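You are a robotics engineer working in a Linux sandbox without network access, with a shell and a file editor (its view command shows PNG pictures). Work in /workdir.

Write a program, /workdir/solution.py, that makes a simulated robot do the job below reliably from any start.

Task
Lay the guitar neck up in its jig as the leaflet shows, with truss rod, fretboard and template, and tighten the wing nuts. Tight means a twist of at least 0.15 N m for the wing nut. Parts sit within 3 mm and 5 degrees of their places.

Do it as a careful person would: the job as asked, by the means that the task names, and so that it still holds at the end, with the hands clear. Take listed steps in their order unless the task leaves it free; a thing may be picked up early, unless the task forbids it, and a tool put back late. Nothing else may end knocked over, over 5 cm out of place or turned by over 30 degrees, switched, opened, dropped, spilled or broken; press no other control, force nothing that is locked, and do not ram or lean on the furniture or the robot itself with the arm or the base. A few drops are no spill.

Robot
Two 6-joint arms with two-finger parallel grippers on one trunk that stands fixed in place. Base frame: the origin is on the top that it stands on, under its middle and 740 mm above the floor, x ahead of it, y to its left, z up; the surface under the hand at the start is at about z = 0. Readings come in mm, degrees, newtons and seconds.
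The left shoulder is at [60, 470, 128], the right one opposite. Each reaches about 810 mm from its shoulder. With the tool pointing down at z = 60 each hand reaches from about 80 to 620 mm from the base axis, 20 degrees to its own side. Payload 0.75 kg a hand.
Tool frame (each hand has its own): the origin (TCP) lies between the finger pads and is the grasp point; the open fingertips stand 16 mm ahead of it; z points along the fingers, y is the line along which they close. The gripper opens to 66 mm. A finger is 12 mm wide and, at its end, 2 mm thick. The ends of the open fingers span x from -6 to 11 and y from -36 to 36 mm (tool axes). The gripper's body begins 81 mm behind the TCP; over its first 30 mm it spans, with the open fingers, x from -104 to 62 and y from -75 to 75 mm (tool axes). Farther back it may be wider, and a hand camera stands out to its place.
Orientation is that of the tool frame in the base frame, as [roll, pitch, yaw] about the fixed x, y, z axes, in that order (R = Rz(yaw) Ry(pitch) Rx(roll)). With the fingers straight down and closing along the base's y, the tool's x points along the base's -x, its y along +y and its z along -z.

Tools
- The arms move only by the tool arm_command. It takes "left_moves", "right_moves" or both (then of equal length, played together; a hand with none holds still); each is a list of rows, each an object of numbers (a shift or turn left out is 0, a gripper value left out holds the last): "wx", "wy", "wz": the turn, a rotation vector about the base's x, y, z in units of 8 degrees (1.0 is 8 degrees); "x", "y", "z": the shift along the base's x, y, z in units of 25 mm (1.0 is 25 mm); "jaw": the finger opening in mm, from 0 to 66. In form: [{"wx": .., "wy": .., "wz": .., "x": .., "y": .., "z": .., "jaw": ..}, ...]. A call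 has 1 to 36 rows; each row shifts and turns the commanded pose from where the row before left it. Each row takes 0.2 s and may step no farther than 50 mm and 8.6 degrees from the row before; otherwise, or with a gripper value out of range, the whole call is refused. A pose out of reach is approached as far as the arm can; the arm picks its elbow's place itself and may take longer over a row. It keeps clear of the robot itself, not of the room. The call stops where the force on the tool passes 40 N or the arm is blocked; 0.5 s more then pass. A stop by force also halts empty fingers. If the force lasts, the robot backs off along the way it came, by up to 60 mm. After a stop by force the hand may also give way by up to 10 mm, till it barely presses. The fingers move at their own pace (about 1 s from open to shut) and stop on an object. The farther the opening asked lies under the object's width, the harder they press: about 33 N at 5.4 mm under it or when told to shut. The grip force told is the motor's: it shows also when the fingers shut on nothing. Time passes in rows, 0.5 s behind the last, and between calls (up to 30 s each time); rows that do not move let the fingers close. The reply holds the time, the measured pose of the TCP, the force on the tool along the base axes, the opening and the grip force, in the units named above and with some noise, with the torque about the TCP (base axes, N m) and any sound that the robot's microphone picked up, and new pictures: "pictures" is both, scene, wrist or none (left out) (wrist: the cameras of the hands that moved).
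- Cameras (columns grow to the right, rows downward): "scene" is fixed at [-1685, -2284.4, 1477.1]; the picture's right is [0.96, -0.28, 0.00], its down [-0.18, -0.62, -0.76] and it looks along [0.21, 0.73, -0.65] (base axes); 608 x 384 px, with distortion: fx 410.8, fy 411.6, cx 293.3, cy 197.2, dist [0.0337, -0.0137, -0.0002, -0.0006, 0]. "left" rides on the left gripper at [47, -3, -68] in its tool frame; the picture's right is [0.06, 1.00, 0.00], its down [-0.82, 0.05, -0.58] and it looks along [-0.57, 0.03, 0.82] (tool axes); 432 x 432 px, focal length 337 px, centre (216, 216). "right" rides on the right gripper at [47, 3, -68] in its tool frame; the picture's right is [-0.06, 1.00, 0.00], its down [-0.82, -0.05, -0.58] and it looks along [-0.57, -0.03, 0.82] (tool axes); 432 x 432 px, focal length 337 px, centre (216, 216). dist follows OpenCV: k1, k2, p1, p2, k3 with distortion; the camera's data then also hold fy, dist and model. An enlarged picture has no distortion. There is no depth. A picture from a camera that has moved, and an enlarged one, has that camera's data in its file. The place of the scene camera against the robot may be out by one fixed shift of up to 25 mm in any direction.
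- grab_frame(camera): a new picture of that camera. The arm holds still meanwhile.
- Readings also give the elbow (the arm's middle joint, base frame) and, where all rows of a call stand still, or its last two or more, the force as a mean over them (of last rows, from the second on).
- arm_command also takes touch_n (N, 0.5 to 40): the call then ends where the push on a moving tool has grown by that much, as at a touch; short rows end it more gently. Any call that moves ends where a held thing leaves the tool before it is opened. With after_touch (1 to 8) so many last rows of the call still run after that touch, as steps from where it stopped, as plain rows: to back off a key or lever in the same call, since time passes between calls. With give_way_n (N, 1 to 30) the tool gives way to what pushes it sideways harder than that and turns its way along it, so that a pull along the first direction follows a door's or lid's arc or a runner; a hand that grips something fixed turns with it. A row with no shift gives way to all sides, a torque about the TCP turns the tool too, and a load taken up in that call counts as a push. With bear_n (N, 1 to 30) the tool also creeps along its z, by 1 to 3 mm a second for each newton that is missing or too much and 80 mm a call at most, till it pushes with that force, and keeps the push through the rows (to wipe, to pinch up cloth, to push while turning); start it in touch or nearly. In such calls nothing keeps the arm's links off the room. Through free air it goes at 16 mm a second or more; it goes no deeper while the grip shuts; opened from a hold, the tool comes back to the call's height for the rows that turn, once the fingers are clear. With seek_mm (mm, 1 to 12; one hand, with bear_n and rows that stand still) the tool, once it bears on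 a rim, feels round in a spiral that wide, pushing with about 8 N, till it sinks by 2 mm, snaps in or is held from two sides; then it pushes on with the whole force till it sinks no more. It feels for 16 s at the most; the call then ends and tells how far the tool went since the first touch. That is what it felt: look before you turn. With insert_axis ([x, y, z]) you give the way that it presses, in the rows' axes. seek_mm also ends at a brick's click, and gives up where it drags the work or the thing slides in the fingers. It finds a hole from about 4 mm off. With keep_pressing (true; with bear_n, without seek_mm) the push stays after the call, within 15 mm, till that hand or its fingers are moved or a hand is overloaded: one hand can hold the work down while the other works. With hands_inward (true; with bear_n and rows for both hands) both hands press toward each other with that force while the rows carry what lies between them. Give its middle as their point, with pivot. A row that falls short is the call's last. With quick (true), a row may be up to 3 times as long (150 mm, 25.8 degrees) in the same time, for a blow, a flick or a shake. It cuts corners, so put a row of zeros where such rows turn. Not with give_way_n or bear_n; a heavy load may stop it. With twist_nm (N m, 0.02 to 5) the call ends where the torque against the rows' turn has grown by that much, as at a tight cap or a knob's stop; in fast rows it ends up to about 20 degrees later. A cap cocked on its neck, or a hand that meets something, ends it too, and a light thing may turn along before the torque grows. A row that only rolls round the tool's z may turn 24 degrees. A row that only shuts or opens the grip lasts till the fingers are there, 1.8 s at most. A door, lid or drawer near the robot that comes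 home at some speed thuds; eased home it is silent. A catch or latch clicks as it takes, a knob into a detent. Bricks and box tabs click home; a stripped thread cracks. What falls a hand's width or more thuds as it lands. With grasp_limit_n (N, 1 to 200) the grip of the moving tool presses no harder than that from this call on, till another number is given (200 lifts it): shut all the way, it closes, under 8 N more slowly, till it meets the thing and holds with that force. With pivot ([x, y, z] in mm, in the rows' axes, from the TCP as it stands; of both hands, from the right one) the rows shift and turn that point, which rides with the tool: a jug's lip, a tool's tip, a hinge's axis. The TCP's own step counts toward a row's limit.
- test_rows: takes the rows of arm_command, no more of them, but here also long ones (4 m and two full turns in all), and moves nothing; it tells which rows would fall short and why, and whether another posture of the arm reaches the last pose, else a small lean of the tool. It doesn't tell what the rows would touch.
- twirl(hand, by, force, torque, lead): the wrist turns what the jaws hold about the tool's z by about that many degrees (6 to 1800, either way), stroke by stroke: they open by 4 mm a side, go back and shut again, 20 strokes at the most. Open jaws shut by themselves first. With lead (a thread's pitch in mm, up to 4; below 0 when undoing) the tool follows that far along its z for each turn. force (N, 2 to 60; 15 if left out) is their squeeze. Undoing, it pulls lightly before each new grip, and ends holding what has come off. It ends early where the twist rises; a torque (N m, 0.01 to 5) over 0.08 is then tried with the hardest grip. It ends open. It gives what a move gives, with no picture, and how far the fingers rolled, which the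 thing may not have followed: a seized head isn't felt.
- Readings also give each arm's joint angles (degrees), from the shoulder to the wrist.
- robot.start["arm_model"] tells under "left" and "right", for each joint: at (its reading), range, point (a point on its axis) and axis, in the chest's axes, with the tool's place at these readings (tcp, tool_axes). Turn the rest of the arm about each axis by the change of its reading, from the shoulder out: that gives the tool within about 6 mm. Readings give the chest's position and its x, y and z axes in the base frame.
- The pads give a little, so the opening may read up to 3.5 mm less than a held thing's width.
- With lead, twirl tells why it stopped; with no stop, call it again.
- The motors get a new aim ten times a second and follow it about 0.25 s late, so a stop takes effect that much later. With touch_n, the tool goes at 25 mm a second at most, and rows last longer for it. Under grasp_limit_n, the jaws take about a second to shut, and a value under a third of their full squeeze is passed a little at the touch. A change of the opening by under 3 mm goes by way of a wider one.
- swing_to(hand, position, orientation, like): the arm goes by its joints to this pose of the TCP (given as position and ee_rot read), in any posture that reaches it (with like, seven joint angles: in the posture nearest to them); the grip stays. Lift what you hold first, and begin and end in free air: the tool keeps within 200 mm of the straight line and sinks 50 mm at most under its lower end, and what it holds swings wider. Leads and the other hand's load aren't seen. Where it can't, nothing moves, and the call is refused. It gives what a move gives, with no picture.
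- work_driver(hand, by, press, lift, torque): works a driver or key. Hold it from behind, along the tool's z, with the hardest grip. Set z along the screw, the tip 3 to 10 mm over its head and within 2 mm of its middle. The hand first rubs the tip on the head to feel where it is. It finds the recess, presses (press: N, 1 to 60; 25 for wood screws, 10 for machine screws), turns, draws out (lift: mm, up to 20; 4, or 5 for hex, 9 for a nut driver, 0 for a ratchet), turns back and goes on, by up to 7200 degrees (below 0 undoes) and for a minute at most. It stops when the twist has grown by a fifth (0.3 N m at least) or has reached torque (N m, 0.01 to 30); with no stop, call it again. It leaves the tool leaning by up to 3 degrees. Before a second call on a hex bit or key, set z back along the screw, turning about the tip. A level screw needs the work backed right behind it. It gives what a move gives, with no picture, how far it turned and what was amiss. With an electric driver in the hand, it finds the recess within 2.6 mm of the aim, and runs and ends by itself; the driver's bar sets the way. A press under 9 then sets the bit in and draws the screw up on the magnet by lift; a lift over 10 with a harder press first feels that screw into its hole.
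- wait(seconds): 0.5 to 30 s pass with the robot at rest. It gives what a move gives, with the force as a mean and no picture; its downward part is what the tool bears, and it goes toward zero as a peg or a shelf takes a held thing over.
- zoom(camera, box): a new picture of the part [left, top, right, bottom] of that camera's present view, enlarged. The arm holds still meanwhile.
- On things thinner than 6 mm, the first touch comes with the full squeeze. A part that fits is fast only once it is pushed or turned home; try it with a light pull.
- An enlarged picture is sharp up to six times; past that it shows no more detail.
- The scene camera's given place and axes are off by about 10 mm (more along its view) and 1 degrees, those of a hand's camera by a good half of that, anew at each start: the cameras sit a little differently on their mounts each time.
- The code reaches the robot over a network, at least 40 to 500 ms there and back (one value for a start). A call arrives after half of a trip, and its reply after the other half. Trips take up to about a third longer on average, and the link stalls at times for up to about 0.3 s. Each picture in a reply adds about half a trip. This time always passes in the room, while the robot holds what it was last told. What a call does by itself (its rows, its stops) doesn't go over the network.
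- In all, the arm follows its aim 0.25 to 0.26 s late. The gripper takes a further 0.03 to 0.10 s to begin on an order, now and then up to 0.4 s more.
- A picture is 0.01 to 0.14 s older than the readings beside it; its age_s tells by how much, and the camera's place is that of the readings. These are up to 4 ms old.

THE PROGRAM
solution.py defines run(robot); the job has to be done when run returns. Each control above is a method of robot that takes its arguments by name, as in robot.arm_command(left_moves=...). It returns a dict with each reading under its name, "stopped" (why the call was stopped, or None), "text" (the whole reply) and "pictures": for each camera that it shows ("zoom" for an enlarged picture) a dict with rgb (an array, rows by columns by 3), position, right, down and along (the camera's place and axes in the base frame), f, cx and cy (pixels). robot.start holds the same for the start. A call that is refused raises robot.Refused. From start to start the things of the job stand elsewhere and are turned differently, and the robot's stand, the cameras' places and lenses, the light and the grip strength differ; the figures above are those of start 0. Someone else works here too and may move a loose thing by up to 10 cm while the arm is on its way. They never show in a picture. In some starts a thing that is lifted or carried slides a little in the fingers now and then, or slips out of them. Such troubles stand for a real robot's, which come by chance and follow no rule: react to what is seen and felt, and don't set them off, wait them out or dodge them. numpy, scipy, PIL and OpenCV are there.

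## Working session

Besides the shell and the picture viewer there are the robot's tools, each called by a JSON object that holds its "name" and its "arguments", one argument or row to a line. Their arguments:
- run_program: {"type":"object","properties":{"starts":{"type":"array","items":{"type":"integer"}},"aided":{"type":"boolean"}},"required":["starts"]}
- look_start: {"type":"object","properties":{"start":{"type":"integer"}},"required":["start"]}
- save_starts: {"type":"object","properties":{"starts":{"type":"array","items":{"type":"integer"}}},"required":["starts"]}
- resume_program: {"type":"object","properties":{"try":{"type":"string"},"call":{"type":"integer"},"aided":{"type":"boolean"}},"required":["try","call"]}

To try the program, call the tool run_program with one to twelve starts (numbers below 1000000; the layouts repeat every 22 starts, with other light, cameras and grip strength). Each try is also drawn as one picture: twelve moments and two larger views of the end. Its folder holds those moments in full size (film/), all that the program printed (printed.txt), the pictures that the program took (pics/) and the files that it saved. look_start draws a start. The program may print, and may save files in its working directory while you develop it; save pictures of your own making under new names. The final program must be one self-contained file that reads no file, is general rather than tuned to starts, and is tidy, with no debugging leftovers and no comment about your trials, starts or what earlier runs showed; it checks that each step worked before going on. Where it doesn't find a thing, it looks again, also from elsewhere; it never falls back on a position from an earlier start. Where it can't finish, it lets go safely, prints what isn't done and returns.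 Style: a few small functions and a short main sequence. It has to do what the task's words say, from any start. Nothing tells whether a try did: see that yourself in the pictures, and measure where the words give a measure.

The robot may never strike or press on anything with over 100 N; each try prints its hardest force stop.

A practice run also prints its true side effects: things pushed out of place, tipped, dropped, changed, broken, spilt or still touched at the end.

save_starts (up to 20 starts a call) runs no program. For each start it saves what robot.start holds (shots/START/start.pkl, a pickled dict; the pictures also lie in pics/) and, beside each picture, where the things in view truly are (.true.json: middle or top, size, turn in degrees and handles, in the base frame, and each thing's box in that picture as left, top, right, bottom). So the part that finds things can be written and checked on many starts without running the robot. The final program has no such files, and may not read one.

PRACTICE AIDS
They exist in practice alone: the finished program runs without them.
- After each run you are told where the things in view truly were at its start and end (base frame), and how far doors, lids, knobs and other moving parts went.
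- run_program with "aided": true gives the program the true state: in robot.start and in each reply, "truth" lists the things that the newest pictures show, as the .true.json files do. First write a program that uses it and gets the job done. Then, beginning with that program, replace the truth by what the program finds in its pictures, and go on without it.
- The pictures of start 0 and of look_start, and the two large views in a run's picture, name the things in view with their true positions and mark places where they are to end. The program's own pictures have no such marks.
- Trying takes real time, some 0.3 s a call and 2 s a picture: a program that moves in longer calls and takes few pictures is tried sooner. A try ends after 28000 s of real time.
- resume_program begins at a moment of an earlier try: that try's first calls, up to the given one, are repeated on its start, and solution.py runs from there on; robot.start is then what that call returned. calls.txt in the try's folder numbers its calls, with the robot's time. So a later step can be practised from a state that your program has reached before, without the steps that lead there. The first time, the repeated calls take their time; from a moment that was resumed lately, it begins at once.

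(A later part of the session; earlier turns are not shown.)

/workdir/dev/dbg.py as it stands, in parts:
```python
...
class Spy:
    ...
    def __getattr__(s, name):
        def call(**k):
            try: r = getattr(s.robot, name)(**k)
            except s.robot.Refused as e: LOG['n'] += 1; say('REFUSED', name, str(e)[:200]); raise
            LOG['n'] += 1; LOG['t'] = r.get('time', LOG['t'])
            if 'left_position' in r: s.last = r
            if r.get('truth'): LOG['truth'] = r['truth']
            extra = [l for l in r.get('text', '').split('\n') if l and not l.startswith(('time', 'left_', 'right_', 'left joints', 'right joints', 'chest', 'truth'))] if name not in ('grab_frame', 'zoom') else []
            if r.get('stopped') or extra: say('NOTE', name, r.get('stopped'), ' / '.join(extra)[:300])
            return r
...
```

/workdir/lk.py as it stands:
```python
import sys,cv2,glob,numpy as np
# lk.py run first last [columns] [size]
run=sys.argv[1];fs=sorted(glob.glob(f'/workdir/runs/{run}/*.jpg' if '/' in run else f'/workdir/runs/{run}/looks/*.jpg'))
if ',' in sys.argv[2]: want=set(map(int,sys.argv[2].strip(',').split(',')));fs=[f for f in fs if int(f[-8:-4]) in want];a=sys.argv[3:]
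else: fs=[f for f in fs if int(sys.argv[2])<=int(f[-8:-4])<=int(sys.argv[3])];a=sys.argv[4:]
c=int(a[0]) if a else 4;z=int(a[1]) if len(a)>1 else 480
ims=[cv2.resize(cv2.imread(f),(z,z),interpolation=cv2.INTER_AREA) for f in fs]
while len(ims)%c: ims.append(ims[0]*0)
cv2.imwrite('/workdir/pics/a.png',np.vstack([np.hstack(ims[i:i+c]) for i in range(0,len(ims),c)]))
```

```bash
cd /workdir && sed -i "s/'chest', 'truth'))/'chest', 'truth', 'stops so far'))/" dev/dbg.py; for s in 1 12 20 21; do echo == $s; grep -E "DROP|LANDED|NOT IN|Trouble|Slipped|Error|stopped|TAKE.*False|SEATED|INSERT|RECOV|MISSING" runs/020_start$s/printed.txt | sed -E "s/'name': '[a-z ]*', //; s/'size': \[[^]]*\], //; s/'//g" | cut -c1-150; done
```

```text
== 1
[47 96s] INSERT neck True [ 2.1  -0.23  0.06  0.1  -0.1   0.12]
[52 103s] SEATED neck True [ 0.57  0.21  0.1   0.01 -0.02  0.04]
[66 127s] DROP pin 0 (227.2,-65.5,119.7 yaw -37.33 tilt 0.91) bench [ 16.51 -22.03]
[68 129s] LANDED pin 0 68 {centre: [233.0, -66.0, 13.0], yaw: 136.0, tilt: 0, foot_top_z: [0.0, 26.0]}
[90 165s] DROP nut 0 (335.6,331.7,84.0 yaw 49.50 tilt 0.29) over [0.5 0.5]
[93 169s] LANDED nut 0 93 {centre: [353.0, 313.0, 46.0], yaw: -160.0, tilt: 123, foot_top_z: [34.0, 58.0]}
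[113 198s] DROP pin 1 (319.6,-207.1,120.3 yaw -92.77 tilt 0.87) over [-21.59 -23.89]
[115 200s] LANDED pin 1 115 {centre: [332.0, -205.0, 37.0], yaw: 89.0, tilt: 89, foot_top_z: [33.0, 41.0]}
[133 227s] NOTE arm_command stopped in row 1 (left hand): the force on the tool passed its limit at 40 N (the readings are from after the stop); the c
[138 236s] DROP nut 1 (321.9,278.7,123.1 yaw 159.34 tilt 0.56) over [-18.84  19.57]
[140 238s] LANDED nut 1 140 {centre: [353.0, 313.0, 46.0], yaw: -160.0, tilt: 123, foot_top_z: [34.0, 58.0]}
[151 254s] TAKE nut 2 False
[156 262s] RECOVERED nut 2
[173 293s] DROP nut 2 (242.2,168.7,124.8 yaw 60.30 tilt 0.09) bench [ 10.42 -12.43]
[175 295s] LANDED nut 2 175 {centre: [167.0, 222.0, 7.0], yaw: -99.0, tilt: 90, foot_top_z: [-5.0, 19.0]}
[199 340s] DROP nut 3 (223.9,232.0,34.0 yaw -32.65 tilt 0.15) bench [0.5 0.5]
[202 344s] LANDED nut 3 202 {centre: [240.0, 254.0, 7.0], yaw: -34.0, tilt: 90, foot_top_z: [-5.0, 19.0]}
[225 380s] DROP bar 0 (212.7,-174.2,39.7 yaw -96.23 tilt 0.87) bench [0.5 0.5]
[228 384s] LANDED bar 0 228 {centre: [217.0, -174.0, 8.0], yaw: -96.0, tilt: 0, foot_top_z: [0.0, 16.0]}
[247 415s] DROP bar 1 (225.7,-48.8,118.9 yaw 90.25 tilt 0.71) bench [23.28 26.15]
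[249 416s] LANDED bar 1 249 {centre: [231.0, -49.0, 8.0], yaw: -96.0, tilt: 0, foot_top_z: [0.0, 16.0]}
[267 444s] DROP template (334.8,-165.3,123.9 yaw -84.13 tilt 0.20) over [3.47 2.47]
[269 445s] LANDED template 269 {centre: [334.0, -162.0, 41.0], yaw: -86.0, tilt: 3, foot_top_z: [34.0, 48.0]}
[289 478s] DROP rod (334.0,311.5,86.5 yaw -97.71 tilt 0.16) over [0.5 0.5]
[292 481s] LANDED rod 292 {centre: [325.0, 310.0, 38.0], yaw: -108.0, tilt: 9, foot_top_z: [0.0, 76.0]}
[310 510s] DROP board (337.1,276.6,86.0 yaw -92.30 tilt 0.29) over [0.5 0.5]
[313 513s] LANDED board 313 {centre: [347.0, 277.0, 65.0], yaw: -87.0, tilt: 23, foot_top_z: [38.0, 93.0]}
== 12
[50 114s] NOTE arm_command stopped in row 2 (right hand): it sank and bears again, or is held from two sides; the commanded pose is now the measured o
[50 114s] INSERT neck True [ 0.5  -0.32 -0.01  0.17  0.31  0.12]
[55 122s] SEATED neck True [ 0.42 -0.35 -0.08  0.06 -0.03 -0.1 ]
[71 149s] DROP pin 0 (372.3,-238.9,85.3 yaw -30.90 tilt 0.26) over [0.5 0.5]
[74 152s] LANDED pin 0 74 {centre: [377.0, -237.0, 47.0], yaw: 154.0, tilt: 0, foot_top_z: [34.0, 60.0]}
[95 186s] DROP nut 0 (402.9,291.0,83.1 yaw -114.71 tilt 0.20) over [0.5 0.5]
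[98 189s] LANDED nut 0 98 {centre: [441.0, 286.0, 10.0], yaw: 95.0, tilt: 90, foot_top_z: [-5.0, 25.0]}
[117 216s] DROP pin 1 (404.6,-235.4,118.9 yaw -34.33 tilt 1.34) over [-5.71 -0.2 ]
[119 218s] LANDED pin 1 119 {centre: [377.0, -237.0, 47.0], yaw: 154.0, tilt: 0, foot_top_z: [34.0, 60.0]}
[144 260s] DROP nut 1 (216.3,205.6,34.9 yaw -32.85 tilt 0.29) bench [0.5 0.5]
[147 263s] LANDED nut 1 147 {centre: [217.0, 208.0, 9.0], yaw: 143.0, tilt: 0, foot_top_z: [0.0, 18.0]}
[170 302s] DROP nut 2 (244.7,74.2,122.9 yaw -121.29 tilt 0.64) bench [  4.34 -21.37]
[172 303s] LANDED nut 2 172 {centre: [245.0, 75.0, 9.0], yaw: -123.0, tilt: 0, foot_top_z: [0.0, 18.0]}
[202 359s] TAKE nut 3 False
[207 365s] RECOVERED nut 3
[224 395s] DROP nut 3 (347.3,37.1,84.7 yaw 33.08 tilt 0.34) over [0.5 0.5]
[227 399s] LANDED nut 3 227 {centre: [350.0, 40.0, 49.0], yaw: -146.0, tilt: 0, foot_top_z: [40.0, 58.0]}
[250 436s] DROP bar 0 (246.3,-260.2,37.2 yaw 78.12 tilt 0.44) bench [0.5 0.5]
[253 439s] LANDED bar 0 253 {centre: [258.0, -255.0, 18.0], yaw: 74.0, tilt: 10, foot_top_z: [0.0, 36.0]}
[273 471s] DROP bar 1 (227.4,-131.2,38.5 yaw -146.49 tilt 0.46) bench [0.5 0.5]
[276 475s] LANDED bar 1 276 {centre: [231.0, -129.0, 8.0], yaw: -146.0, tilt: 0, foot_top_z: [0.0, 16.0]}
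[295 502s] DROP template (240.8,-143.3,35.5 yaw -30.99 tilt 0.15) bench [0.5 0.5]
[298 506s] LANDED template 298 {centre: [240.0, -145.0, 20.0], yaw: -31.0, tilt: 3, foot_top_z: [13.0, 26.0]}
[318 537s] DROP rod (385.7,132.4,80.8 yaw -83.62 tilt 0.86) over [0.5 0.5]
[321 540s] LANDED rod 321 {centre: [386.0, 135.0, 45.0], yaw: -83.0, tilt: 0, foot_top_z: [40.0, 49.0]}
[338 565s] DROP board (405.4,148.1,86.0 yaw -81.12 tilt 0.13) over [0.5 0.5]
[341 568s] LANDED board 341 {centre: [382.0, 149.0, 52.0], yaw: -72.0, tilt: 14, foot_top_z: [31.0, 73.0]}
== 20
[47 89s] INSERT neck True [ 0.65 -0.73  0.93  0.09  0.11 -0.08]
[52 95s] SEATED neck True [ 0.14 -0.29 -0.05  0.09 -0.02 -0.15]
[69 121s] DROP pin 0 (330.3,-193.2,83.7 yaw 99.17 tilt 0.35) over [0.5 0.5]
[72 124s] LANDED pin 0 72 {centre: [324.0, -198.0, 53.0], yaw: 99.0, tilt: 0, foot_top_z: [40.0, 66.0]}
[95 156s] DROP nut 0 (292.3,294.9,125.3 yaw 72.29 tilt 0.17) over [-27.19 -20.61]
[97 158s] LANDED nut 0 97 {centre: [288.0, 291.0, 9.0], yaw: 73.0, tilt: 0, foot_top_z: [0.0, 18.0]}
[117 185s] DROP pin 1 (224.2,-209.8,33.5 yaw 95.07 tilt 0.31) bench [0.5 0.5]
[120 188s] LANDED pin 1 120 {centre: [217.0, -213.0, 13.0], yaw: 98.0, tilt: 0, foot_top_z: [0.0, 26.0]}
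[132 204s] TAKE nut 1 False
[137 211s] RECOVERED nut 1
[151 235s] DROP nut 1 (242.7,244.7,36.6 yaw 76.29 tilt 0.27) bench [0.5 0.5]
[154 238s] LANDED nut 1 154 {centre: [238.0, 241.0, 9.0], yaw: -106.0, tilt: 0, foot_top_z: [0.0, 18.0]}
[177 268s] DROP nut 2 (244.1,190.1,123.7 yaw 62.66 tilt 0.40) bench [-16.3    5.43]
[179 269s] LANDED nut 2 179 {centre: [238.0, 241.0, 9.0], yaw: -106.0, tilt: 0, foot_top_z: [0.0, 18.0]}
[200 304s] DROP nut 3 (338.4,144.8,124.3 yaw -122.69 tilt 0.38) over [-24.31 -14.39]
[202 305s] LANDED nut 3 202 {centre: [333.0, 141.0, 49.0], yaw: 57.0, tilt: 0, foot_top_z: [40.0, 58.0]}
[224 335s] DROP bar 0 (226.7,-72.9,124.1 yaw -81.26 tilt 0.28) bench [-0.14 26.96]
[226 337s] LANDED bar 0 226 {centre: [187.0, -64.0, 8.0], yaw: 2.0, tilt: 0, foot_top_z: [0.0, 16.0]}
[243 360s] DROP bar 1 (367.3,-160.8,124.3 yaw 86.84 tilt 0.12) over [-15.05 -19.74]
[245 362s] LANDED bar 1 245 {centre: [381.0, -169.0, 31.0], yaw: -77.0, tilt: 24, foot_top_z: [0.0, 63.0]}
[262 384s] DROP template (219.9,-120.5,34.0 yaw -73.69 tilt 0.30) bench [0.5 0.5]
[265 387s] LANDED template 265 {centre: [213.0, -123.0, 20.0], yaw: -73.0, tilt: 1, foot_top_z: [16.0, 24.0]}
[283 413s] DROP rod (300.6,112.2,115.9 yaw -83.45 tilt 1.47) over [ 10.37 -13.13]
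[285 415s] LANDED rod 285 {centre: [281.0, 109.0, 38.0], yaw: -83.0, tilt: 96, foot_top_z: [15.0, 61.0]}
[300 435s] DROP board (369.3,131.7,113.4 yaw -87.99 tilt 1.50) over [-3.72  4.88]
[303 438s] LANDED board 303 {centre: [444.0, 149.0, 17.0], yaw: -68.0, tilt: 173, foot_top_z: [7.0, 27.0]}
== 21
[49 108s] INSERT neck True [-0.44 -0.82 -0.15 -0.03  0.08 -0.04]
[54 116s] SEATED neck True [ 0.14 -0.44 -0.02  0.08 -0.   -0.02]
[68 143s] DROP pin 0 (354.9,-215.2,118.0 yaw -60.22 tilt 1.11) over [-5.82  5.26]
[70 145s] LANDED pin 0 70 {centre: [353.0, -219.0, 53.0], yaw: 125.0, tilt: 0, foot_top_z: [40.0, 66.0]}
[91 184s] DROP nut 0 (362.6,338.2,125.7 yaw -112.51 tilt 0.30) over [-10.72 -27.94]
[93 186s] LANDED nut 0 93 {centre: [315.0, 339.0, 9.0], yaw: -5.0, tilt: 0, foot_top_z: [0.0, 18.0]}
[115 224s] DROP pin 1 (240.1,-215.2,35.0 yaw -57.79 tilt 0.24) bench [0.5 0.5]
[118 228s] LANDED pin 1 118 {centre: [238.0, -217.0, 13.0], yaw: 121.0, tilt: 0, foot_top_z: [0.0, 26.0]}
[139 264s] DROP nut 1 (359.3,277.8,83.5 yaw 16.51 tilt 0.50) over [0.5 0.5]
[142 267s] LANDED nut 1 142 {centre: [371.0, 286.0, 7.0], yaw: 123.0, tilt: 90, foot_top_z: [-5.0, 19.0]}
[162 303s] DROP nut 2 (217.6,202.2,124.5 yaw -0.51 tilt 0.29) bench [-11.78 -26.5 ]
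[164 305s] LANDED nut 2 164 {centre: [219.0, 97.0, 7.0], yaw: -2.0, tilt: 90, foot_top_z: [-5.0, 19.0]}
[177 331s] TAKE nut 3 False
[182 338s] RECOVERED nut 3
[190 354s] TAKE nut 3 False
[195 361s] RECOVERED nut 3
[205 385s] TAKE nut 3 False
[210 392s] RECOVERED nut 3
[220 413s] TAKE nut 3 False
[225 420s] RECOVERED nut 3
[233 436s] TAKE nut 3 False
[238 443s] RECOVERED nut 3
    raise Trouble(f{part} cannot be picked up)
<run_path>.Trouble: nut 3 cannot be picked up
[257 484s] DROP bar 0 (205.1,-135.6,38.1 yaw 91.12 tilt 0.37) bench [0.5 0.5]
[260 488s] LANDED bar 0 260 {centre: [203.0, -140.0, 8.0], yaw: -92.0, tilt: 0, foot_top_z: [0.0, 16.0]}
[280 525s] DROP bar 1 (246.8,-115.4,125.5 yaw 91.26 tilt 0.10) bench [ 1.58 -1.55]
[282 527s] LANDED bar 1 282 {centre: [254.0, -80.0, 18.0], yaw: 84.0, tilt: 171, foot_top_z: [0.0, 35.0]}
[301 560s] DROP template (207.2,-246.5,126.7 yaw -37.00 tilt 0.25) bench [-16.17  -5.32]
[303 563s] LANDED template 303 {centre: [203.0, -248.0, 3.0], yaw: -39.0, tilt: 0, foot_top_z: [0.0, 6.0]}
[323 599s] DROP rod (325.4,73.1,78.4 yaw -86.02 tilt 0.83) over [0.5 0.5]
[326 602s] LANDED rod 326 {centre: [343.0, 72.0, 45.0], yaw: -89.0, tilt: 0, foot_top_z: [40.0, 49.0]}
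[344 634s] DROP board (384.6,99.0,86.4 yaw -86.54 tilt 0.03) over [0.5 0.5]
[347 639s] LANDED board 347 {centre: [389.0, 92.0, 56.0], yaw: -90.0, tilt: 32, foot_top_z: [38.0, 74.0]}
```

```bash
cd /workdir && sed -n '/plan nut 1/,/DROP nut 1/p' runs/020_start1/printed.txt | cut -c1-220 | grep -v "stops so far: 1, the hardest at 40 N$" | head -30;  for a in "1 2" "12 3" "20 1"; do set -- $a; echo == $1; sed -n "/plan nut $2/,/RECOVERED/p" runs/020_start$1/printed.txt | grep -v "stops so far" | cut -c1-200 | grep -E "plan|sweep|TRUE|lower|found|close in|jaw 0|TAKE|locate" | head -32; done
```

```text
[121 205s] plan nut 1 (137.0,336.0,0.0 yaw -81.43 tilt 0.00) ('left', 14.2, '(6.2,2.3,16.5 yaw 20.00 tilt 20.00)', '(323.4,279.6,30.0 yaw 159.54 tilt 0.00)')
[124 212s] look left 
[124 212s] sweep 0.65 [4 8] 4
[124 212s]    nut True None (139.3,334.8,0.0 yaw -77.43 tilt 0.00)
[124 212s]     TRUE nut 1 [143.0, 335.0, 9.0] yaw -78.0 tilt 0 z [0.0, 18.0] est (139.3,334.8,0.0 yaw -77.43 tilt 0.00)
[125 215s] jaw 28 tool [139.23 329.76 149.08] give [-0.94 -0.44 -0.94  0.09 -0.07  0.71] F [0.0, 0.8, 1.4] M [-0.06, -0.02, 0.07] w 28.0
[127 216s] look left 
[127 216s] sweep 0.65 [-2  1] 0
[127 216s]    nut True None (138.9,334.2,0.0 yaw -77.43 tilt 0.00)
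[127 216s]     TRUE nut 1 [143.0, 335.0, 9.0] yaw -78.0 tilt 0 z [0.0, 18.0] est (138.9,334.2,0.0 yaw -77.43 tilt 0.00)
[130 222s] settle left [-0.27 -0.4  -1.11 -0.09  0.06  0.25] lag [-0.45 -0.08 -0.02 -0.25  0.14 -0.35]
[131 225s] lower 27.1 tool [141.38 327.79  16.82] give [-0.97 -0.83  3.96  0.14  0.01  0.09] F [-0.8, 3.5, 29.7] M [0.1, 0.43, -0.04] w 28.0
[131 225s] found at left [0.   0.   0.45 0.   0.   0.  ]
[132 225s] look left 
[132 225s] sweep 0.58 [-1  1] 0
[132 225s]    nut True None (138.8,334.2,0.0 yaw -77.43 tilt 0.00)
[132 225s]     TRUE nut 1 [143.0, 335.0, 9.0] yaw -78.0 tilt 0 z [0.0, 18.0] est (138.8,334.2,0.0 yaw -77.43 tilt 0.00)
[132 225s] close in True [ 0.01  1.26 -0.11 -0.05 -0.16 -0.26]
[133 227s] NOTE arm_command stopped in row 1 (left hand): the force on the tool passed its limit at 40 N (the readings are from after the stop); the commanded pose is now the measured one stops so far: 1, the hardest at 
[133 227s] jaw 0 tool [139.7  327.16  17.06] give [0. 0. 0. 0. 0. 0.] F [-0.9, -0.1, 0.9] M [-0.08, -0.03, 0.01] w 13.2
[134 229s] lift 45.0 tool [143.97 322.53  66.64] give [-1.18  1.84 -3.2   0.51  0.56 -0.08] F [-0.8, -0.5, -3.3] M [-0.04, 0.02, 0.1] w 13.5
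[134 229s] TAKE nut 1 True
[138 236s] DROP nut 1 (321.9,278.7,123.1 yaw 159.34 tilt 0.56) over [-18.84  19.57]
== 1
[146 244s] plan nut 2 (431.0,588.0,0.0 yaw 0.00 tilt 0.00) ('left', 14.2, '(1.0,0.0,16.5 yaw 0.00 tilt 0.00)', '(242.4,168.9,30.0 yaw 0.00 tilt 0.00)')
[148 250s] sweep 0.56 [1 3] 0
[148 250s]     TRUE nut 2 [436.0, 588.0, 9.0] yaw 1.0 tilt 0 z [0.0, 18.0] est (431.8,588.4,0.0 yaw -0.00 tilt 0.00)
[151 254s] sweep 0.10 [23 27] 24
[151 254s]     TRUE nut 2 [441.0, 535.0, 9.0] yaw -1.0 tilt 0 z [0.0, 18.0] est (431.8,588.4,0.0 yaw -0.00 tilt 0.00)
[151 254s] TAKE nut 2 False
[156 262s] locate nut 2 (434.3,535.4,0.0 yaw -171.96 tilt 0.00) 
[156 262s] plan nut 2 (434.3,535.4,0.0 yaw -171.96 tilt 0.00) ('left', 14.2, '(-1.0,0.0,16.5 yaw 180.00 tilt 0.00)', '(242.4,168.9,30.0 yaw 60.00 tilt 0.00)')
[158 267s] sweep 0.56 [-9  5] -8
[158 267s]     TRUE nut 2 [441.0, 533.0, 9.0] yaw -1.0 tilt 0 z [0.0, 18.0] est (436.4,533.0,0.0 yaw -179.96 tilt 0.00)
[161 272s] sweep 0.43 [0 1] 0
[161 272s]     TRUE nut 2 [441.0, 533.0, 9.0] yaw -1.0 tilt 0 z [0.0, 18.0] est (436.7,533.1,0.0 yaw -179.96 tilt 0.00)
[166 282s] lower 26.9 tool [438.13 531.31  15.62] give [ 0.58 -1.26  2.55 -0.3   0.04  0.32] F [-0.7, -0.5, 11.9] M [0.17, 0.3, 0.12] w 27.9
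[166 282s] found at left [ 0.    0.   -0.97  0.    0.    0.  ]
[167 282s] sweep 0.47 [ 0 -1] 0
[167 282s]     TRUE nut 2 [441.0, 533.0, 9.0] yaw -1.0 tilt 0 z [0.0, 18.0] est (436.4,533.2,-0.0 yaw -179.96 tilt 0.00)
[167 282s] close in True [ 0.89  1.68 -0.12 -0.3  -0.01  0.11]
[168 285s] jaw 0 tool [438.72 531.58  16.38] give [ 0.98 -1.27  2.55 -0.11 -0.06  0.43] F [-1.5, 0.0, 11.2] M [-0.09, 0.23, -0.04] w 13.2
[169 287s] TAKE nut 2 True
[181 301s] plan nut 3 (495.5,562.5,0.0 yaw -32.68 tilt 0.00) ('left', 14.2, '(1.0,0.0,16.5 yaw 0.00 tilt 0.00)', '(225.3,231.3,30.0 yaw -32.68 tilt 0.00)')
[183 310s] sweep 0.59 [2 2] 16
[183 310s]     TRUE nut 3 [501.0, 562.0, 9.0] yaw -17.0 tilt 0 z [0.0, 18.0] est (496.3,562.8,0.0 yaw -16.68 tilt 0.00)
[183 310s] plan nut 3 (496.3,562.8,0.0 yaw -16.68 tilt 0.00) ('left', 14.2, '(1.0,0.0,16.5 yaw 0.00 tilt 0.00)', '(225.3,231.3,30.0 yaw -32.68 tilt 0.00)')
[185 317s] sweep 0.53 [ 0 -1] 0
[185 317s]     TRUE nut 3 [501.0, 562.0, 9.0] yaw -17.0 tilt 0 z [0.0, 18.0] est (496.1,562.9,-0.0 yaw -16.68 tilt 0.00)
[188 321s] sweep 0.51 [0 0] 0
[188 321s]     TRUE nut 3 [501.0, 562.0, 9.0] yaw -17.0 tilt 0 z [0.0, 18.0] est (496.1,562.9,-0.0 yaw -16.68 tilt 0.00)
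[192 329s] lower 25.7 tool [496.86 561.66  16.52] give [-0.12 -0.38  3.    0.02  0.07  0.21] F [-2.4, 0.2, 9.7] M [-0.16, 0.26, -0.04] w 27.8
[192 329s] found at left [0.   0.   0.01 0.   0.   0.  ]
[193 329s] sweep 0.61 [0 0] 0
[193 329s]     TRUE nut 3 [501.0, 562.0, 9.0] yaw -17.0 tilt 0 z [0.0, 18.0] est (496.1,562.9,0.0 yaw -16.68 tilt 0.00)
[193 329s] close in True [ 0.51  0.85  0.01 -0.03  0.04  0.03]
== 12
[178 309s] plan nut 3 (294.5,45.0,0.0 yaw 90.54 tilt 0.00) ('left', 14.2, '(-1.0,0.0,16.5 yaw 180.00 tilt 0.00)', '(347.7,36.9,30.0 yaw 32.97 tilt 0.00)')
[180 319s] sweep 0.61 [-5 20] 24
[180 319s]     TRUE nut 3 [296.0, 40.0, 9.0] yaw 113.0 tilt 0 z [0.0, 18.0] est (293.5,39.1,0.0 yaw 114.54 tilt 0.00)
[180 319s] plan nut 3 (293.5,39.1,0.0 yaw 114.54 tilt 0.00) ('left', 14.2, '(-1.0,0.0,16.5 yaw 180.00 tilt 0.00)', '(347.7,36.9,30.0 yaw 32.97 tilt 0.00)')
[182 325s] sweep 0.63 [0 1] -4
[182 325s]     TRUE nut 3 [296.0, 40.0, 9.0] yaw 113.0 tilt 0 z [0.0, 18.0] est (293.7,38.8,0.0 yaw 110.54 tilt 0.00)
[185 329s] sweep 0.59 [0 0] 4
[185 329s]     TRUE nut 3 [296.0, 40.0, 9.0] yaw 113.0 tilt 0 z [0.0, 18.0] est (293.7,38.8,0.0 yaw 114.54 tilt 0.00)
[190 339s] lower 26.9 tool [293.19  38.6   35.11] give [-0.68  0.12 21.97 -0.49 -0.48  0.35] F [-4.4, 9.5, 31.4] M [0.84, 0.0, 0.13] w 27.6
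[191 339s] sweep 0.60 [-1  0] 0
[191 339s]     TRUE nut 3 [296.0, 40.0, 9.0] yaw 113.0 tilt 0 z [0.0, 18.0] est (293.5,38.6,0.0 yaw 114.54 tilt 0.00)
[194 346s] lower 27.1 tool [293.36  37.48  35.21] give [-0.18 -0.95 21.61 -0.43 -0.27  0.4 ] F [-5.3, 7.7, 29.9] M [0.84, -0.02, 0.14] w 27.4
[195 346s] sweep 0.60 [0 1] 0
[195 346s]     TRUE nut 3 [296.0, 40.0, 9.0] yaw 113.0 tilt 0 z [0.0, 18.0] est (293.6,38.4,0.0 yaw 114.54 tilt 0.00)
[200 356s] lower 25.7 tool [294.02  36.82  35.49] give [-0.44 -0.62 21.75 -0.45 -0.31  0.41] F [-4.9, 8.2, 30.6] M [0.82, -0.02, 0.1] w 27.4
[201 356s] sweep 0.59 [0 0] 0
[201 356s]     TRUE nut 3 [296.0, 40.0, 9.0] yaw 113.0 tilt 0 z [0.0, 18.0] est (293.7,38.4,0.0 yaw 114.54 tilt 0.00)
[202 359s] close in False [ 0.85  0.09 39.69  0.14  0.1   0.74]
[202 359s] TAKE nut 3 False
[207 365s] locate nut 3 (243.7,72.4,0.0 yaw 55.71 tilt 0.00) 
[207 365s] plan nut 3 (243.7,72.4,0.0 yaw 55.71 tilt 0.00) ('left', 14.2, '(-1.0,0.0,16.5 yaw 180.00 tilt 0.00)', '(347.7,36.9,30.0 yaw 32.97 tilt 0.00)')
[209 371s] sweep 0.67 [0 1] 0
[209 371s]     TRUE nut 3 [245.0, 75.0, 9.0] yaw -123.0 tilt 0 z [0.0, 18.0] est (243.5,72.2,0.0 yaw 55.71 tilt 0.00)
[212 375s] sweep 0.66 [-1  0] 0
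[212 375s]     TRUE nut 3 [245.0, 75.0, 9.0] yaw -123.0 tilt 0 z [0.0, 18.0] est (243.3,72.3,0.0 yaw 55.71 tilt 0.00)
[217 385s] lower 26.1 tool [241.19  71.26  18.2 ] give [-1.04 -0.27  4.64 -0.08 -0.05 -0.08] F [1.1, -1.3, 13.1] M [0.23, 0.3, -0.06] w 28.3
[217 385s] found at left [0.   0.   1.64 0.   0.   0.  ]
[218 385s] sweep 0.62 [-3 -1] 0
[218 385s]     TRUE nut 3 [245.0, 75.0, 9.0] yaw -123.0 tilt 0 z [0.0, 18.0] est (242.8,73.8,-0.0 yaw 55.71 tilt 0.00)
[218 385s] close in True [ 1.26  0.85  0.58 -0.02 -0.03 -0.17]
[219 387s] jaw 0 tool [239.7   72.77  17.16] give [-2.14  0.44  5.04  0.04  0.11  0.13] F [0.2, 2.2, 11.0] M [0.12, 0.13, 0.05] w 13.2
[220 390s] TAKE nut 3 True
== 20
[126 192s] plan nut 1 (195.5,274.5,0.0 yaw 76.61 tilt 0.00) ('left', 14.2, '(-1.0,0.0,16.5 yaw 180.00 tilt 0.00)', '(243.1,244.4,30.0 yaw 76.61 tilt 0.00)')
[129 200s] sweep 0.61 [1 3] 8
[129 200s]     TRUE nut 1 [190.0, 271.0, 9.0] yaw -94.0 tilt 0 z [0.0, 18.0] est (195.6,273.6,0.0 yaw 84.61 tilt 0.00)
[132 204s] sweep 0.07 [31 32] 24
[132 204s]     TRUE nut 1 [199.0, 229.0, 9.0] yaw -96.0 tilt 1 z [0.0, 18.0] est (195.6,273.6,0.0 yaw 84.61 tilt 0.00)
[132 204s] TAKE nut 1 False
[137 211s] locate nut 1 (207.1,220.6,0.0 yaw 90.54 tilt 0.00) 
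[137 211s] plan nut 1 (207.1,220.6,0.0 yaw 90.54 tilt 0.00) ('left', 14.2, '(-1.0,0.0,16.5 yaw 180.00 tilt 0.00)', '(243.1,244.4,30.0 yaw 76.61 tilt 0.00)')
[139 217s] sweep 0.60 [1 2] -4
[139 217s]     TRUE nut 1 [202.0, 216.0, 9.0] yaw -94.0 tilt 0 z [0.0, 18.0] est (207.5,220.1,0.0 yaw 86.54 tilt 0.00)
[142 221s] sweep 0.55 [-2  4] 0
[142 221s]     TRUE nut 1 [202.0, 216.0, 9.0] yaw -94.0 tilt 0 z [0.0, 18.0] est (206.9,219.2,0.0 yaw 86.54 tilt 0.00)
[144 225s] lower 25.1 tool [206.98 217.39  17.51] give [ 0.18 -1.38  3.63  0.01 -0.01  0.21] F [0.5, 1.6, 15.1] M [0.14, 0.29, -0.05] w 28.0
[144 225s] found at left [0.   0.   0.97 0.   0.   0.  ]
[145 225s] sweep 0.41 [-3 -1] 0
[145 225s]     TRUE nut 1 [202.0, 216.0, 9.0] yaw -94.0 tilt 0 z [0.0, 18.0] est (206.5,219.5,0.0 yaw 86.54 tilt 0.00)
[145 225s] close in True [ 0.81 -0.62 -0.22 -0.05  0.28  0.12]
[146 227s] jaw 0 tool [205.44 217.59  16.64] give [-1.33 -1.57  3.53  0.    0.09  0.11] F [-1.8, 2.7, 14.2] M [0.0, 0.08, -0.06] w 13.3
[147 230s] TAKE nut 1 True
[160 242s] plan nut 2 (83.0,340.5,0.0 yaw 62.68 tilt 0.00) ('left', 14.2, '(-8.6,-3.1,15.8 yaw -160.00 tilt 30.00)', '(244.4,191.3,30.0 yaw 62.68 tilt 0.00)')
[162 246s] sweep 0.65 [ 6 12] 12
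[162 246s]     TRUE nut 2 [79.0, 335.0, 9.0] yaw -106.0 tilt 0 z [0.0, 18.0] est (84.6,336.9,0.0 yaw 74.68 tilt 0.00)
[165 250s] sweep 0.59 [-2  1] 0
[165 250s]     TRUE nut 2 [79.0, 335.0, 9.0] yaw -106.0 tilt 0 z [0.0, 18.0] est (84.1,336.6,-0.0 yaw 74.68 tilt 0.00)
[169 257s] lower 26.2 tool [ 83.53 325.93  16.46] give [-0.77 -1.52  3.34 -0.02 -0.01  0.18] F [0.9, -3.1, 18.1] M [0.14, 0.25, -0.03] w 27.5
[169 257s] found at left [0.   0.   0.87 0.   0.   0.  ]
[170 257s] sweep 0.66 [0 0] 0
[170 257s]     TRUE nut 2 [79.0, 335.0, 9.0] yaw -106.0 tilt 0 z [0.0, 18.0] est (84.0,336.6,-0.0 yaw 74.68 tilt 0.00)
[170 257s] close in True [ 1.62  1.16  0.46 -0.16  0.18  0.  ]
[171 259s] jaw 0 tool [ 80.71 325.99  15.78] give [-3.58 -1.7   3.34  0.01  0.42  0.34] F [-2.1, -4.3, 19.1] M [0.16, 0.09, 0.03] w 12.9
[173 263s] TAKE nut 2 True
[185 274s] plan nut 3 (51.5,130.5,0.0 yaw -178.93 tilt 0.00) ('left', 14.2, '(1.0,0.0,16.5 yaw 0.00 tilt 0.00)', '(338.5,144.3,30.0 yaw -122.64 tilt 0.00)')
```

```bash
cd /workdir && sed -n "/plan nut 3/,/Trouble/p" runs/020_start21/printed.txt | cut -c1-170 | grep -E "plan|sweep|TRUE|lower|found|close in|jaw 0|TAKE|locate|settle" | head -64
```

```text
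[170 312s] plan nut 3 (62.0,57.0,0.0 yaw 69.64 tilt 0.00) ('left', 14.2, '(-1.0,0.0,16.5 yaw 180.00 tilt 0.00)', '(358.6,85.6,30.0 yaw 72.11 tilt 0.00)')
[172 323s] sweep 0.64 [-5  3] -8
[172 323s]     TRUE nut 3 [63.0, 56.0, 9.0] yaw 60.0 tilt 0 z [0.0, 18.0] est (60.3,56.6,0.0 yaw 61.64 tilt 0.00)
[175 328s] sweep 0.57 [ 1 -3] 0
[175 328s]     TRUE nut 3 [63.0, 56.0, 9.0] yaw 60.0 tilt 0 z [0.0, 18.0] est (60.9,57.1,-0.0 yaw 61.64 tilt 0.00)
[177 331s] settle left [ -2.46   2.1  -33.87   0.28   0.07  -1.54] lag [-0.16  0.08  0.15 -0.43  0.2   0.2 ]
[177 331s] close in False [ 1.04 -3.37 56.85  0.2   0.21  1.54]
[177 331s] TAKE nut 3 False
[182 338s] locate nut 3 (58.9,56.6,0.0 yaw 62.68 tilt 0.00) 
[182 338s] plan nut 3 (58.9,56.6,0.0 yaw 62.68 tilt 0.00) ('left', 14.2, '(-1.0,0.0,16.5 yaw 180.00 tilt 0.00)', '(358.6,85.6,30.0 yaw 72.11 tilt 0.00)')
[184 345s] sweep 0.63 [ 4 -3] 0
[184 345s]     TRUE nut 3 [63.0, 56.0, 9.0] yaw 60.0 tilt 0 z [0.0, 18.0] est (60.3,56.9,-0.0 yaw 62.68 tilt 0.00)
[187 350s] sweep 0.61 [ 1 -3] -4
[187 350s]     TRUE nut 3 [63.0, 56.0, 9.0] yaw 60.0 tilt 0 z [0.0, 18.0] est (60.9,57.5,-0.0 yaw 58.68 tilt 0.00)
[188 350s] REFUSED swing_to it found no way there; nothing moved
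[190 354s] settle left [  0.78   1.52 -42.38  -0.73  -0.22  -4.14] lag [-0.16  0.08  0.15 -0.43  0.2   0.2 ]
[190 354s] close in False [ 0.95  0.86 65.4  -0.57 -0.51  4.14]
[190 354s] TAKE nut 3 False
[195 361s] locate nut 3 (63.4,63.0,0.0 yaw 76.61 tilt 0.00) 
[195 361s] plan nut 3 (63.4,63.0,0.0 yaw 76.61 tilt 0.00) ('left', 14.2, '(-1.0,0.0,16.5 yaw 180.00 tilt 0.00)', '(358.6,85.6,30.0 yaw 72.11 tilt 0.00)')
[197 369s] sweep 0.58 [-7 21] -16
[197 369s]     TRUE nut 3 [63.0, 56.0, 9.0] yaw 60.0 tilt 0 z [0.0, 18.0] est (60.4,57.7,0.0 yaw 60.61 tilt 0.00)
[197 369s] plan nut 3 (60.4,57.7,0.0 yaw 60.61 tilt 0.00) ('left', 14.2, '(-1.0,0.0,16.5 yaw 180.00 tilt 0.00)', '(358.6,85.6,30.0 yaw 72.11 tilt 0.00)')
[199 376s] sweep 0.64 [2 1] 0
[199 376s]     TRUE nut 3 [63.0, 56.0, 9.0] yaw 60.0 tilt 0 z [0.0, 18.0] est (60.8,57.2,0.0 yaw 60.61 tilt 0.00)
[202 381s] sweep 0.63 [ 0 -2] 0
[202 381s]     TRUE nut 3 [63.0, 56.0, 9.0] yaw 60.0 tilt 0 z [0.0, 18.0] est (61.0,57.7,-0.0 yaw 60.61 tilt 0.00)
[203 381s] REFUSED swing_to it found no way there; nothing moved
[205 385s] settle left [  0.57  -0.02 -55.34  -0.72  -0.23  -0.31] lag [-0.16  0.08  0.15 -0.43  0.2   0.2 ]
[205 385s] close in False [-0.59  1.44 78.34 -0.56 -0.52  0.31]
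[205 385s] TAKE nut 3 False
[210 392s] locate nut 3 (62.0,63.2,0.0 yaw -102.32 tilt 0.00) 
[210 392s] plan nut 3 (62.0,63.2,0.0 yaw -102.32 tilt 0.00) ('left', 14.2, '(1.0,0.0,16.5 yaw 0.00 tilt 0.00)', '(358.6,85.6,30.0 yaw -107.89 tilt 0.00)')
[212 398s] sweep 0.57 [-2 20] -16
[212 398s]     TRUE nut 3 [63.0, 56.0, 9.0] yaw 60.0 tilt 0 z [0.0, 18.0] est (60.6,57.9,0.0 yaw -118.32 tilt 0.00)
[212 398s] plan nut 3 (60.6,57.9,0.0 yaw -118.32 tilt 0.00) ('left', 14.2, '(1.0,0.0,16.5 yaw 0.00 tilt 0.00)', '(358.6,85.6,30.0 yaw -107.89 tilt 0.00)')
[214 405s] sweep 0.66 [1 1] 0
[214 405s]     TRUE nut 3 [63.0, 56.0, 9.0] yaw 60.0 tilt 0 z [0.0, 18.0] est (60.7,57.5,0.0 yaw -118.32 tilt 0.00)
[217 410s] sweep 0.62 [ 0 -2] 0
[217 410s]     TRUE nut 3 [63.0, 56.0, 9.0] yaw 60.0 tilt 0 z [0.0, 18.0] est (61.0,58.0,-0.0 yaw -118.32 tilt 0.00)
[218 410s] REFUSED swing_to it found no way there; nothing moved
[220 413s] settle left [ -0.38   1.   -47.16   0.08  -0.18   0.43] lag [-0.16  0.08  0.15 -0.43  0.2   0.2 ]
[220 413s] close in False [ 0.92 -0.64 70.16 -0.12  0.15 -0.43]
[220 413s] TAKE nut 3 False
[225 420s] locate nut 3 (59.0,57.5,0.0 yaw 62.68 tilt 0.00) 
[225 420s] plan nut 3 (59.0,57.5,0.0 yaw 62.68 tilt 0.00) ('left', 14.2, '(-1.0,0.0,16.5 yaw 180.00 tilt 0.00)', '(358.6,85.6,30.0 yaw 72.11 tilt 0.00)')
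[227 428s] sweep 0.62 [ 5 -2] 0
[227 428s]     TRUE nut 3 [63.0, 56.0, 9.0] yaw 60.0 tilt 0 z [0.0, 18.0] est (60.6,57.4,-0.0 yaw 62.68 tilt 0.00)
[230 432s] sweep 0.61 [ 1 -2] -4
[230 432s]     TRUE nut 3 [63.0, 56.0, 9.0] yaw 60.0 tilt 0 z [0.0, 18.0] est (61.0,57.7,-0.0 yaw 58.68 tilt 0.00)
[231 432s] REFUSED swing_to it found no way there; nothing moved
[233 436s] settle left [  1.2    0.67 -38.62  -1.09  -0.25  -3.85] lag [-0.16  0.08  0.15 -0.43  0.2   0.2 ]
[233 436s] close in False [ 0.01  1.85 61.63 -0.78 -0.8   3.85]
[233 436s] TAKE nut 3 False
[238 443s] locate nut 3 (63.5,63.2,0.0 yaw 76.61 tilt 0.00) 
[238 443s] plan nut 3 (63.5,63.2,0.0 yaw 76.61 tilt 0.00) ('left', 14.2, '(-1.0,0.0,16.5 yaw 180.00 tilt 0.00)', '(358.6,85.6,30.0 yaw 72.11 tilt 0.00)')
[240 450s] sweep 0.59 [-6 21] -16
[240 450s]     TRUE nut 3 [63.0, 56.0, 9.0] yaw 60.0 tilt 0 z [0.0, 18.0] est (60.8,57.9,0.0 yaw 60.61 tilt 0.00)
```

```bash
cd /workdir && python3 lk.py 020_start21 172,175,182 3 420 && cp pics/a.png /tmp/1.png && python3 lk.py 020_start12 180,185,191 3 420 && python3 -c "
import cv2,numpy as np
cv2.imwrite('pics/a.png',np.vstack([cv2.imread('/tmp/1.png'),cv2.imread('pics/a.png')]))"; grep -E "^\[(17[3-8]) " runs/020_start21/printed.txt | cut -c1-260; sed -n 174,180p runs/020_start21/calls.txt | cut -c1-400; grep -il mast dev/*.py; grep -n "mast\|test_rows" dev/[xyz]*.py dev/base.py | head
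```

```text
[173 326s] jaw 28 tool [ 61.42  59.24 143.69] give [-0.61  2.36 -6.26  0.79  0.3   0.36] F [1.1, 5.3, -1.2] M [-0.07, 0.03, 0.02] w 27.9
[174 328s] NOTE arm_command None left hand out of reach, approached as far as the arm can: row 3 (row 3: the arm would meet the robot's body; short by 11.0 mm and 1.0 degrees)
[175 328s] look left 
[175 328s] sweep 0.57 [ 1 -3] 0
[175 328s]    nut True None (60.9,57.1,-0.0 yaw 61.64 tilt 0.00)
[175 328s]     TRUE nut 3 [63.0, 56.0, 9.0] yaw 60.0 tilt 0 z [0.0, 18.0] est (60.9,57.1,-0.0 yaw 61.64 tilt 0.00)
[177 331s] NOTE arm_command None left hand out of reach, approached as far as the arm can: row 1 (row 1: the arm would meet the robot's body; short by 14.0 mm and 4.0 degrees)
[177 331s] settle left [ -2.46   2.1  -33.87   0.28   0.07  -1.54] lag [-0.16  0.08  0.15 -0.43  0.2   0.2 ]
[177 331s] close in False [ 1.04 -3.37 56.85  0.2   0.21  1.54]
[177 331s] TAKE nut 3 False
[178 332s] jaw 28 tool [62.88 54.27 73.17] give [ 0.   0.1 -0.2 -0.  -0.   0. ] F [-0.5, -0.1, 1.9] M [0.09, -0.03, 0.08] w 27.9
174 327.6 s arm_command
175 327.9 s zoom
176 330.1 s swing_to
177 331.2 s arm_command
178 332.5 s arm_command
179 334.9 s arm_command
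180 336.4 s arm_command
dev/x5.py:43:        try: r = robot.test_rows(**{arm.hand + '_moves': [row_between(a, b) for a, b in zip([here] + Ts, Ts)]})
dev/x6.py:17:                try: r = robot.test_rows(left_moves=[row_between(a, b) for a, b in zip(path, path[1:])])['text']
```

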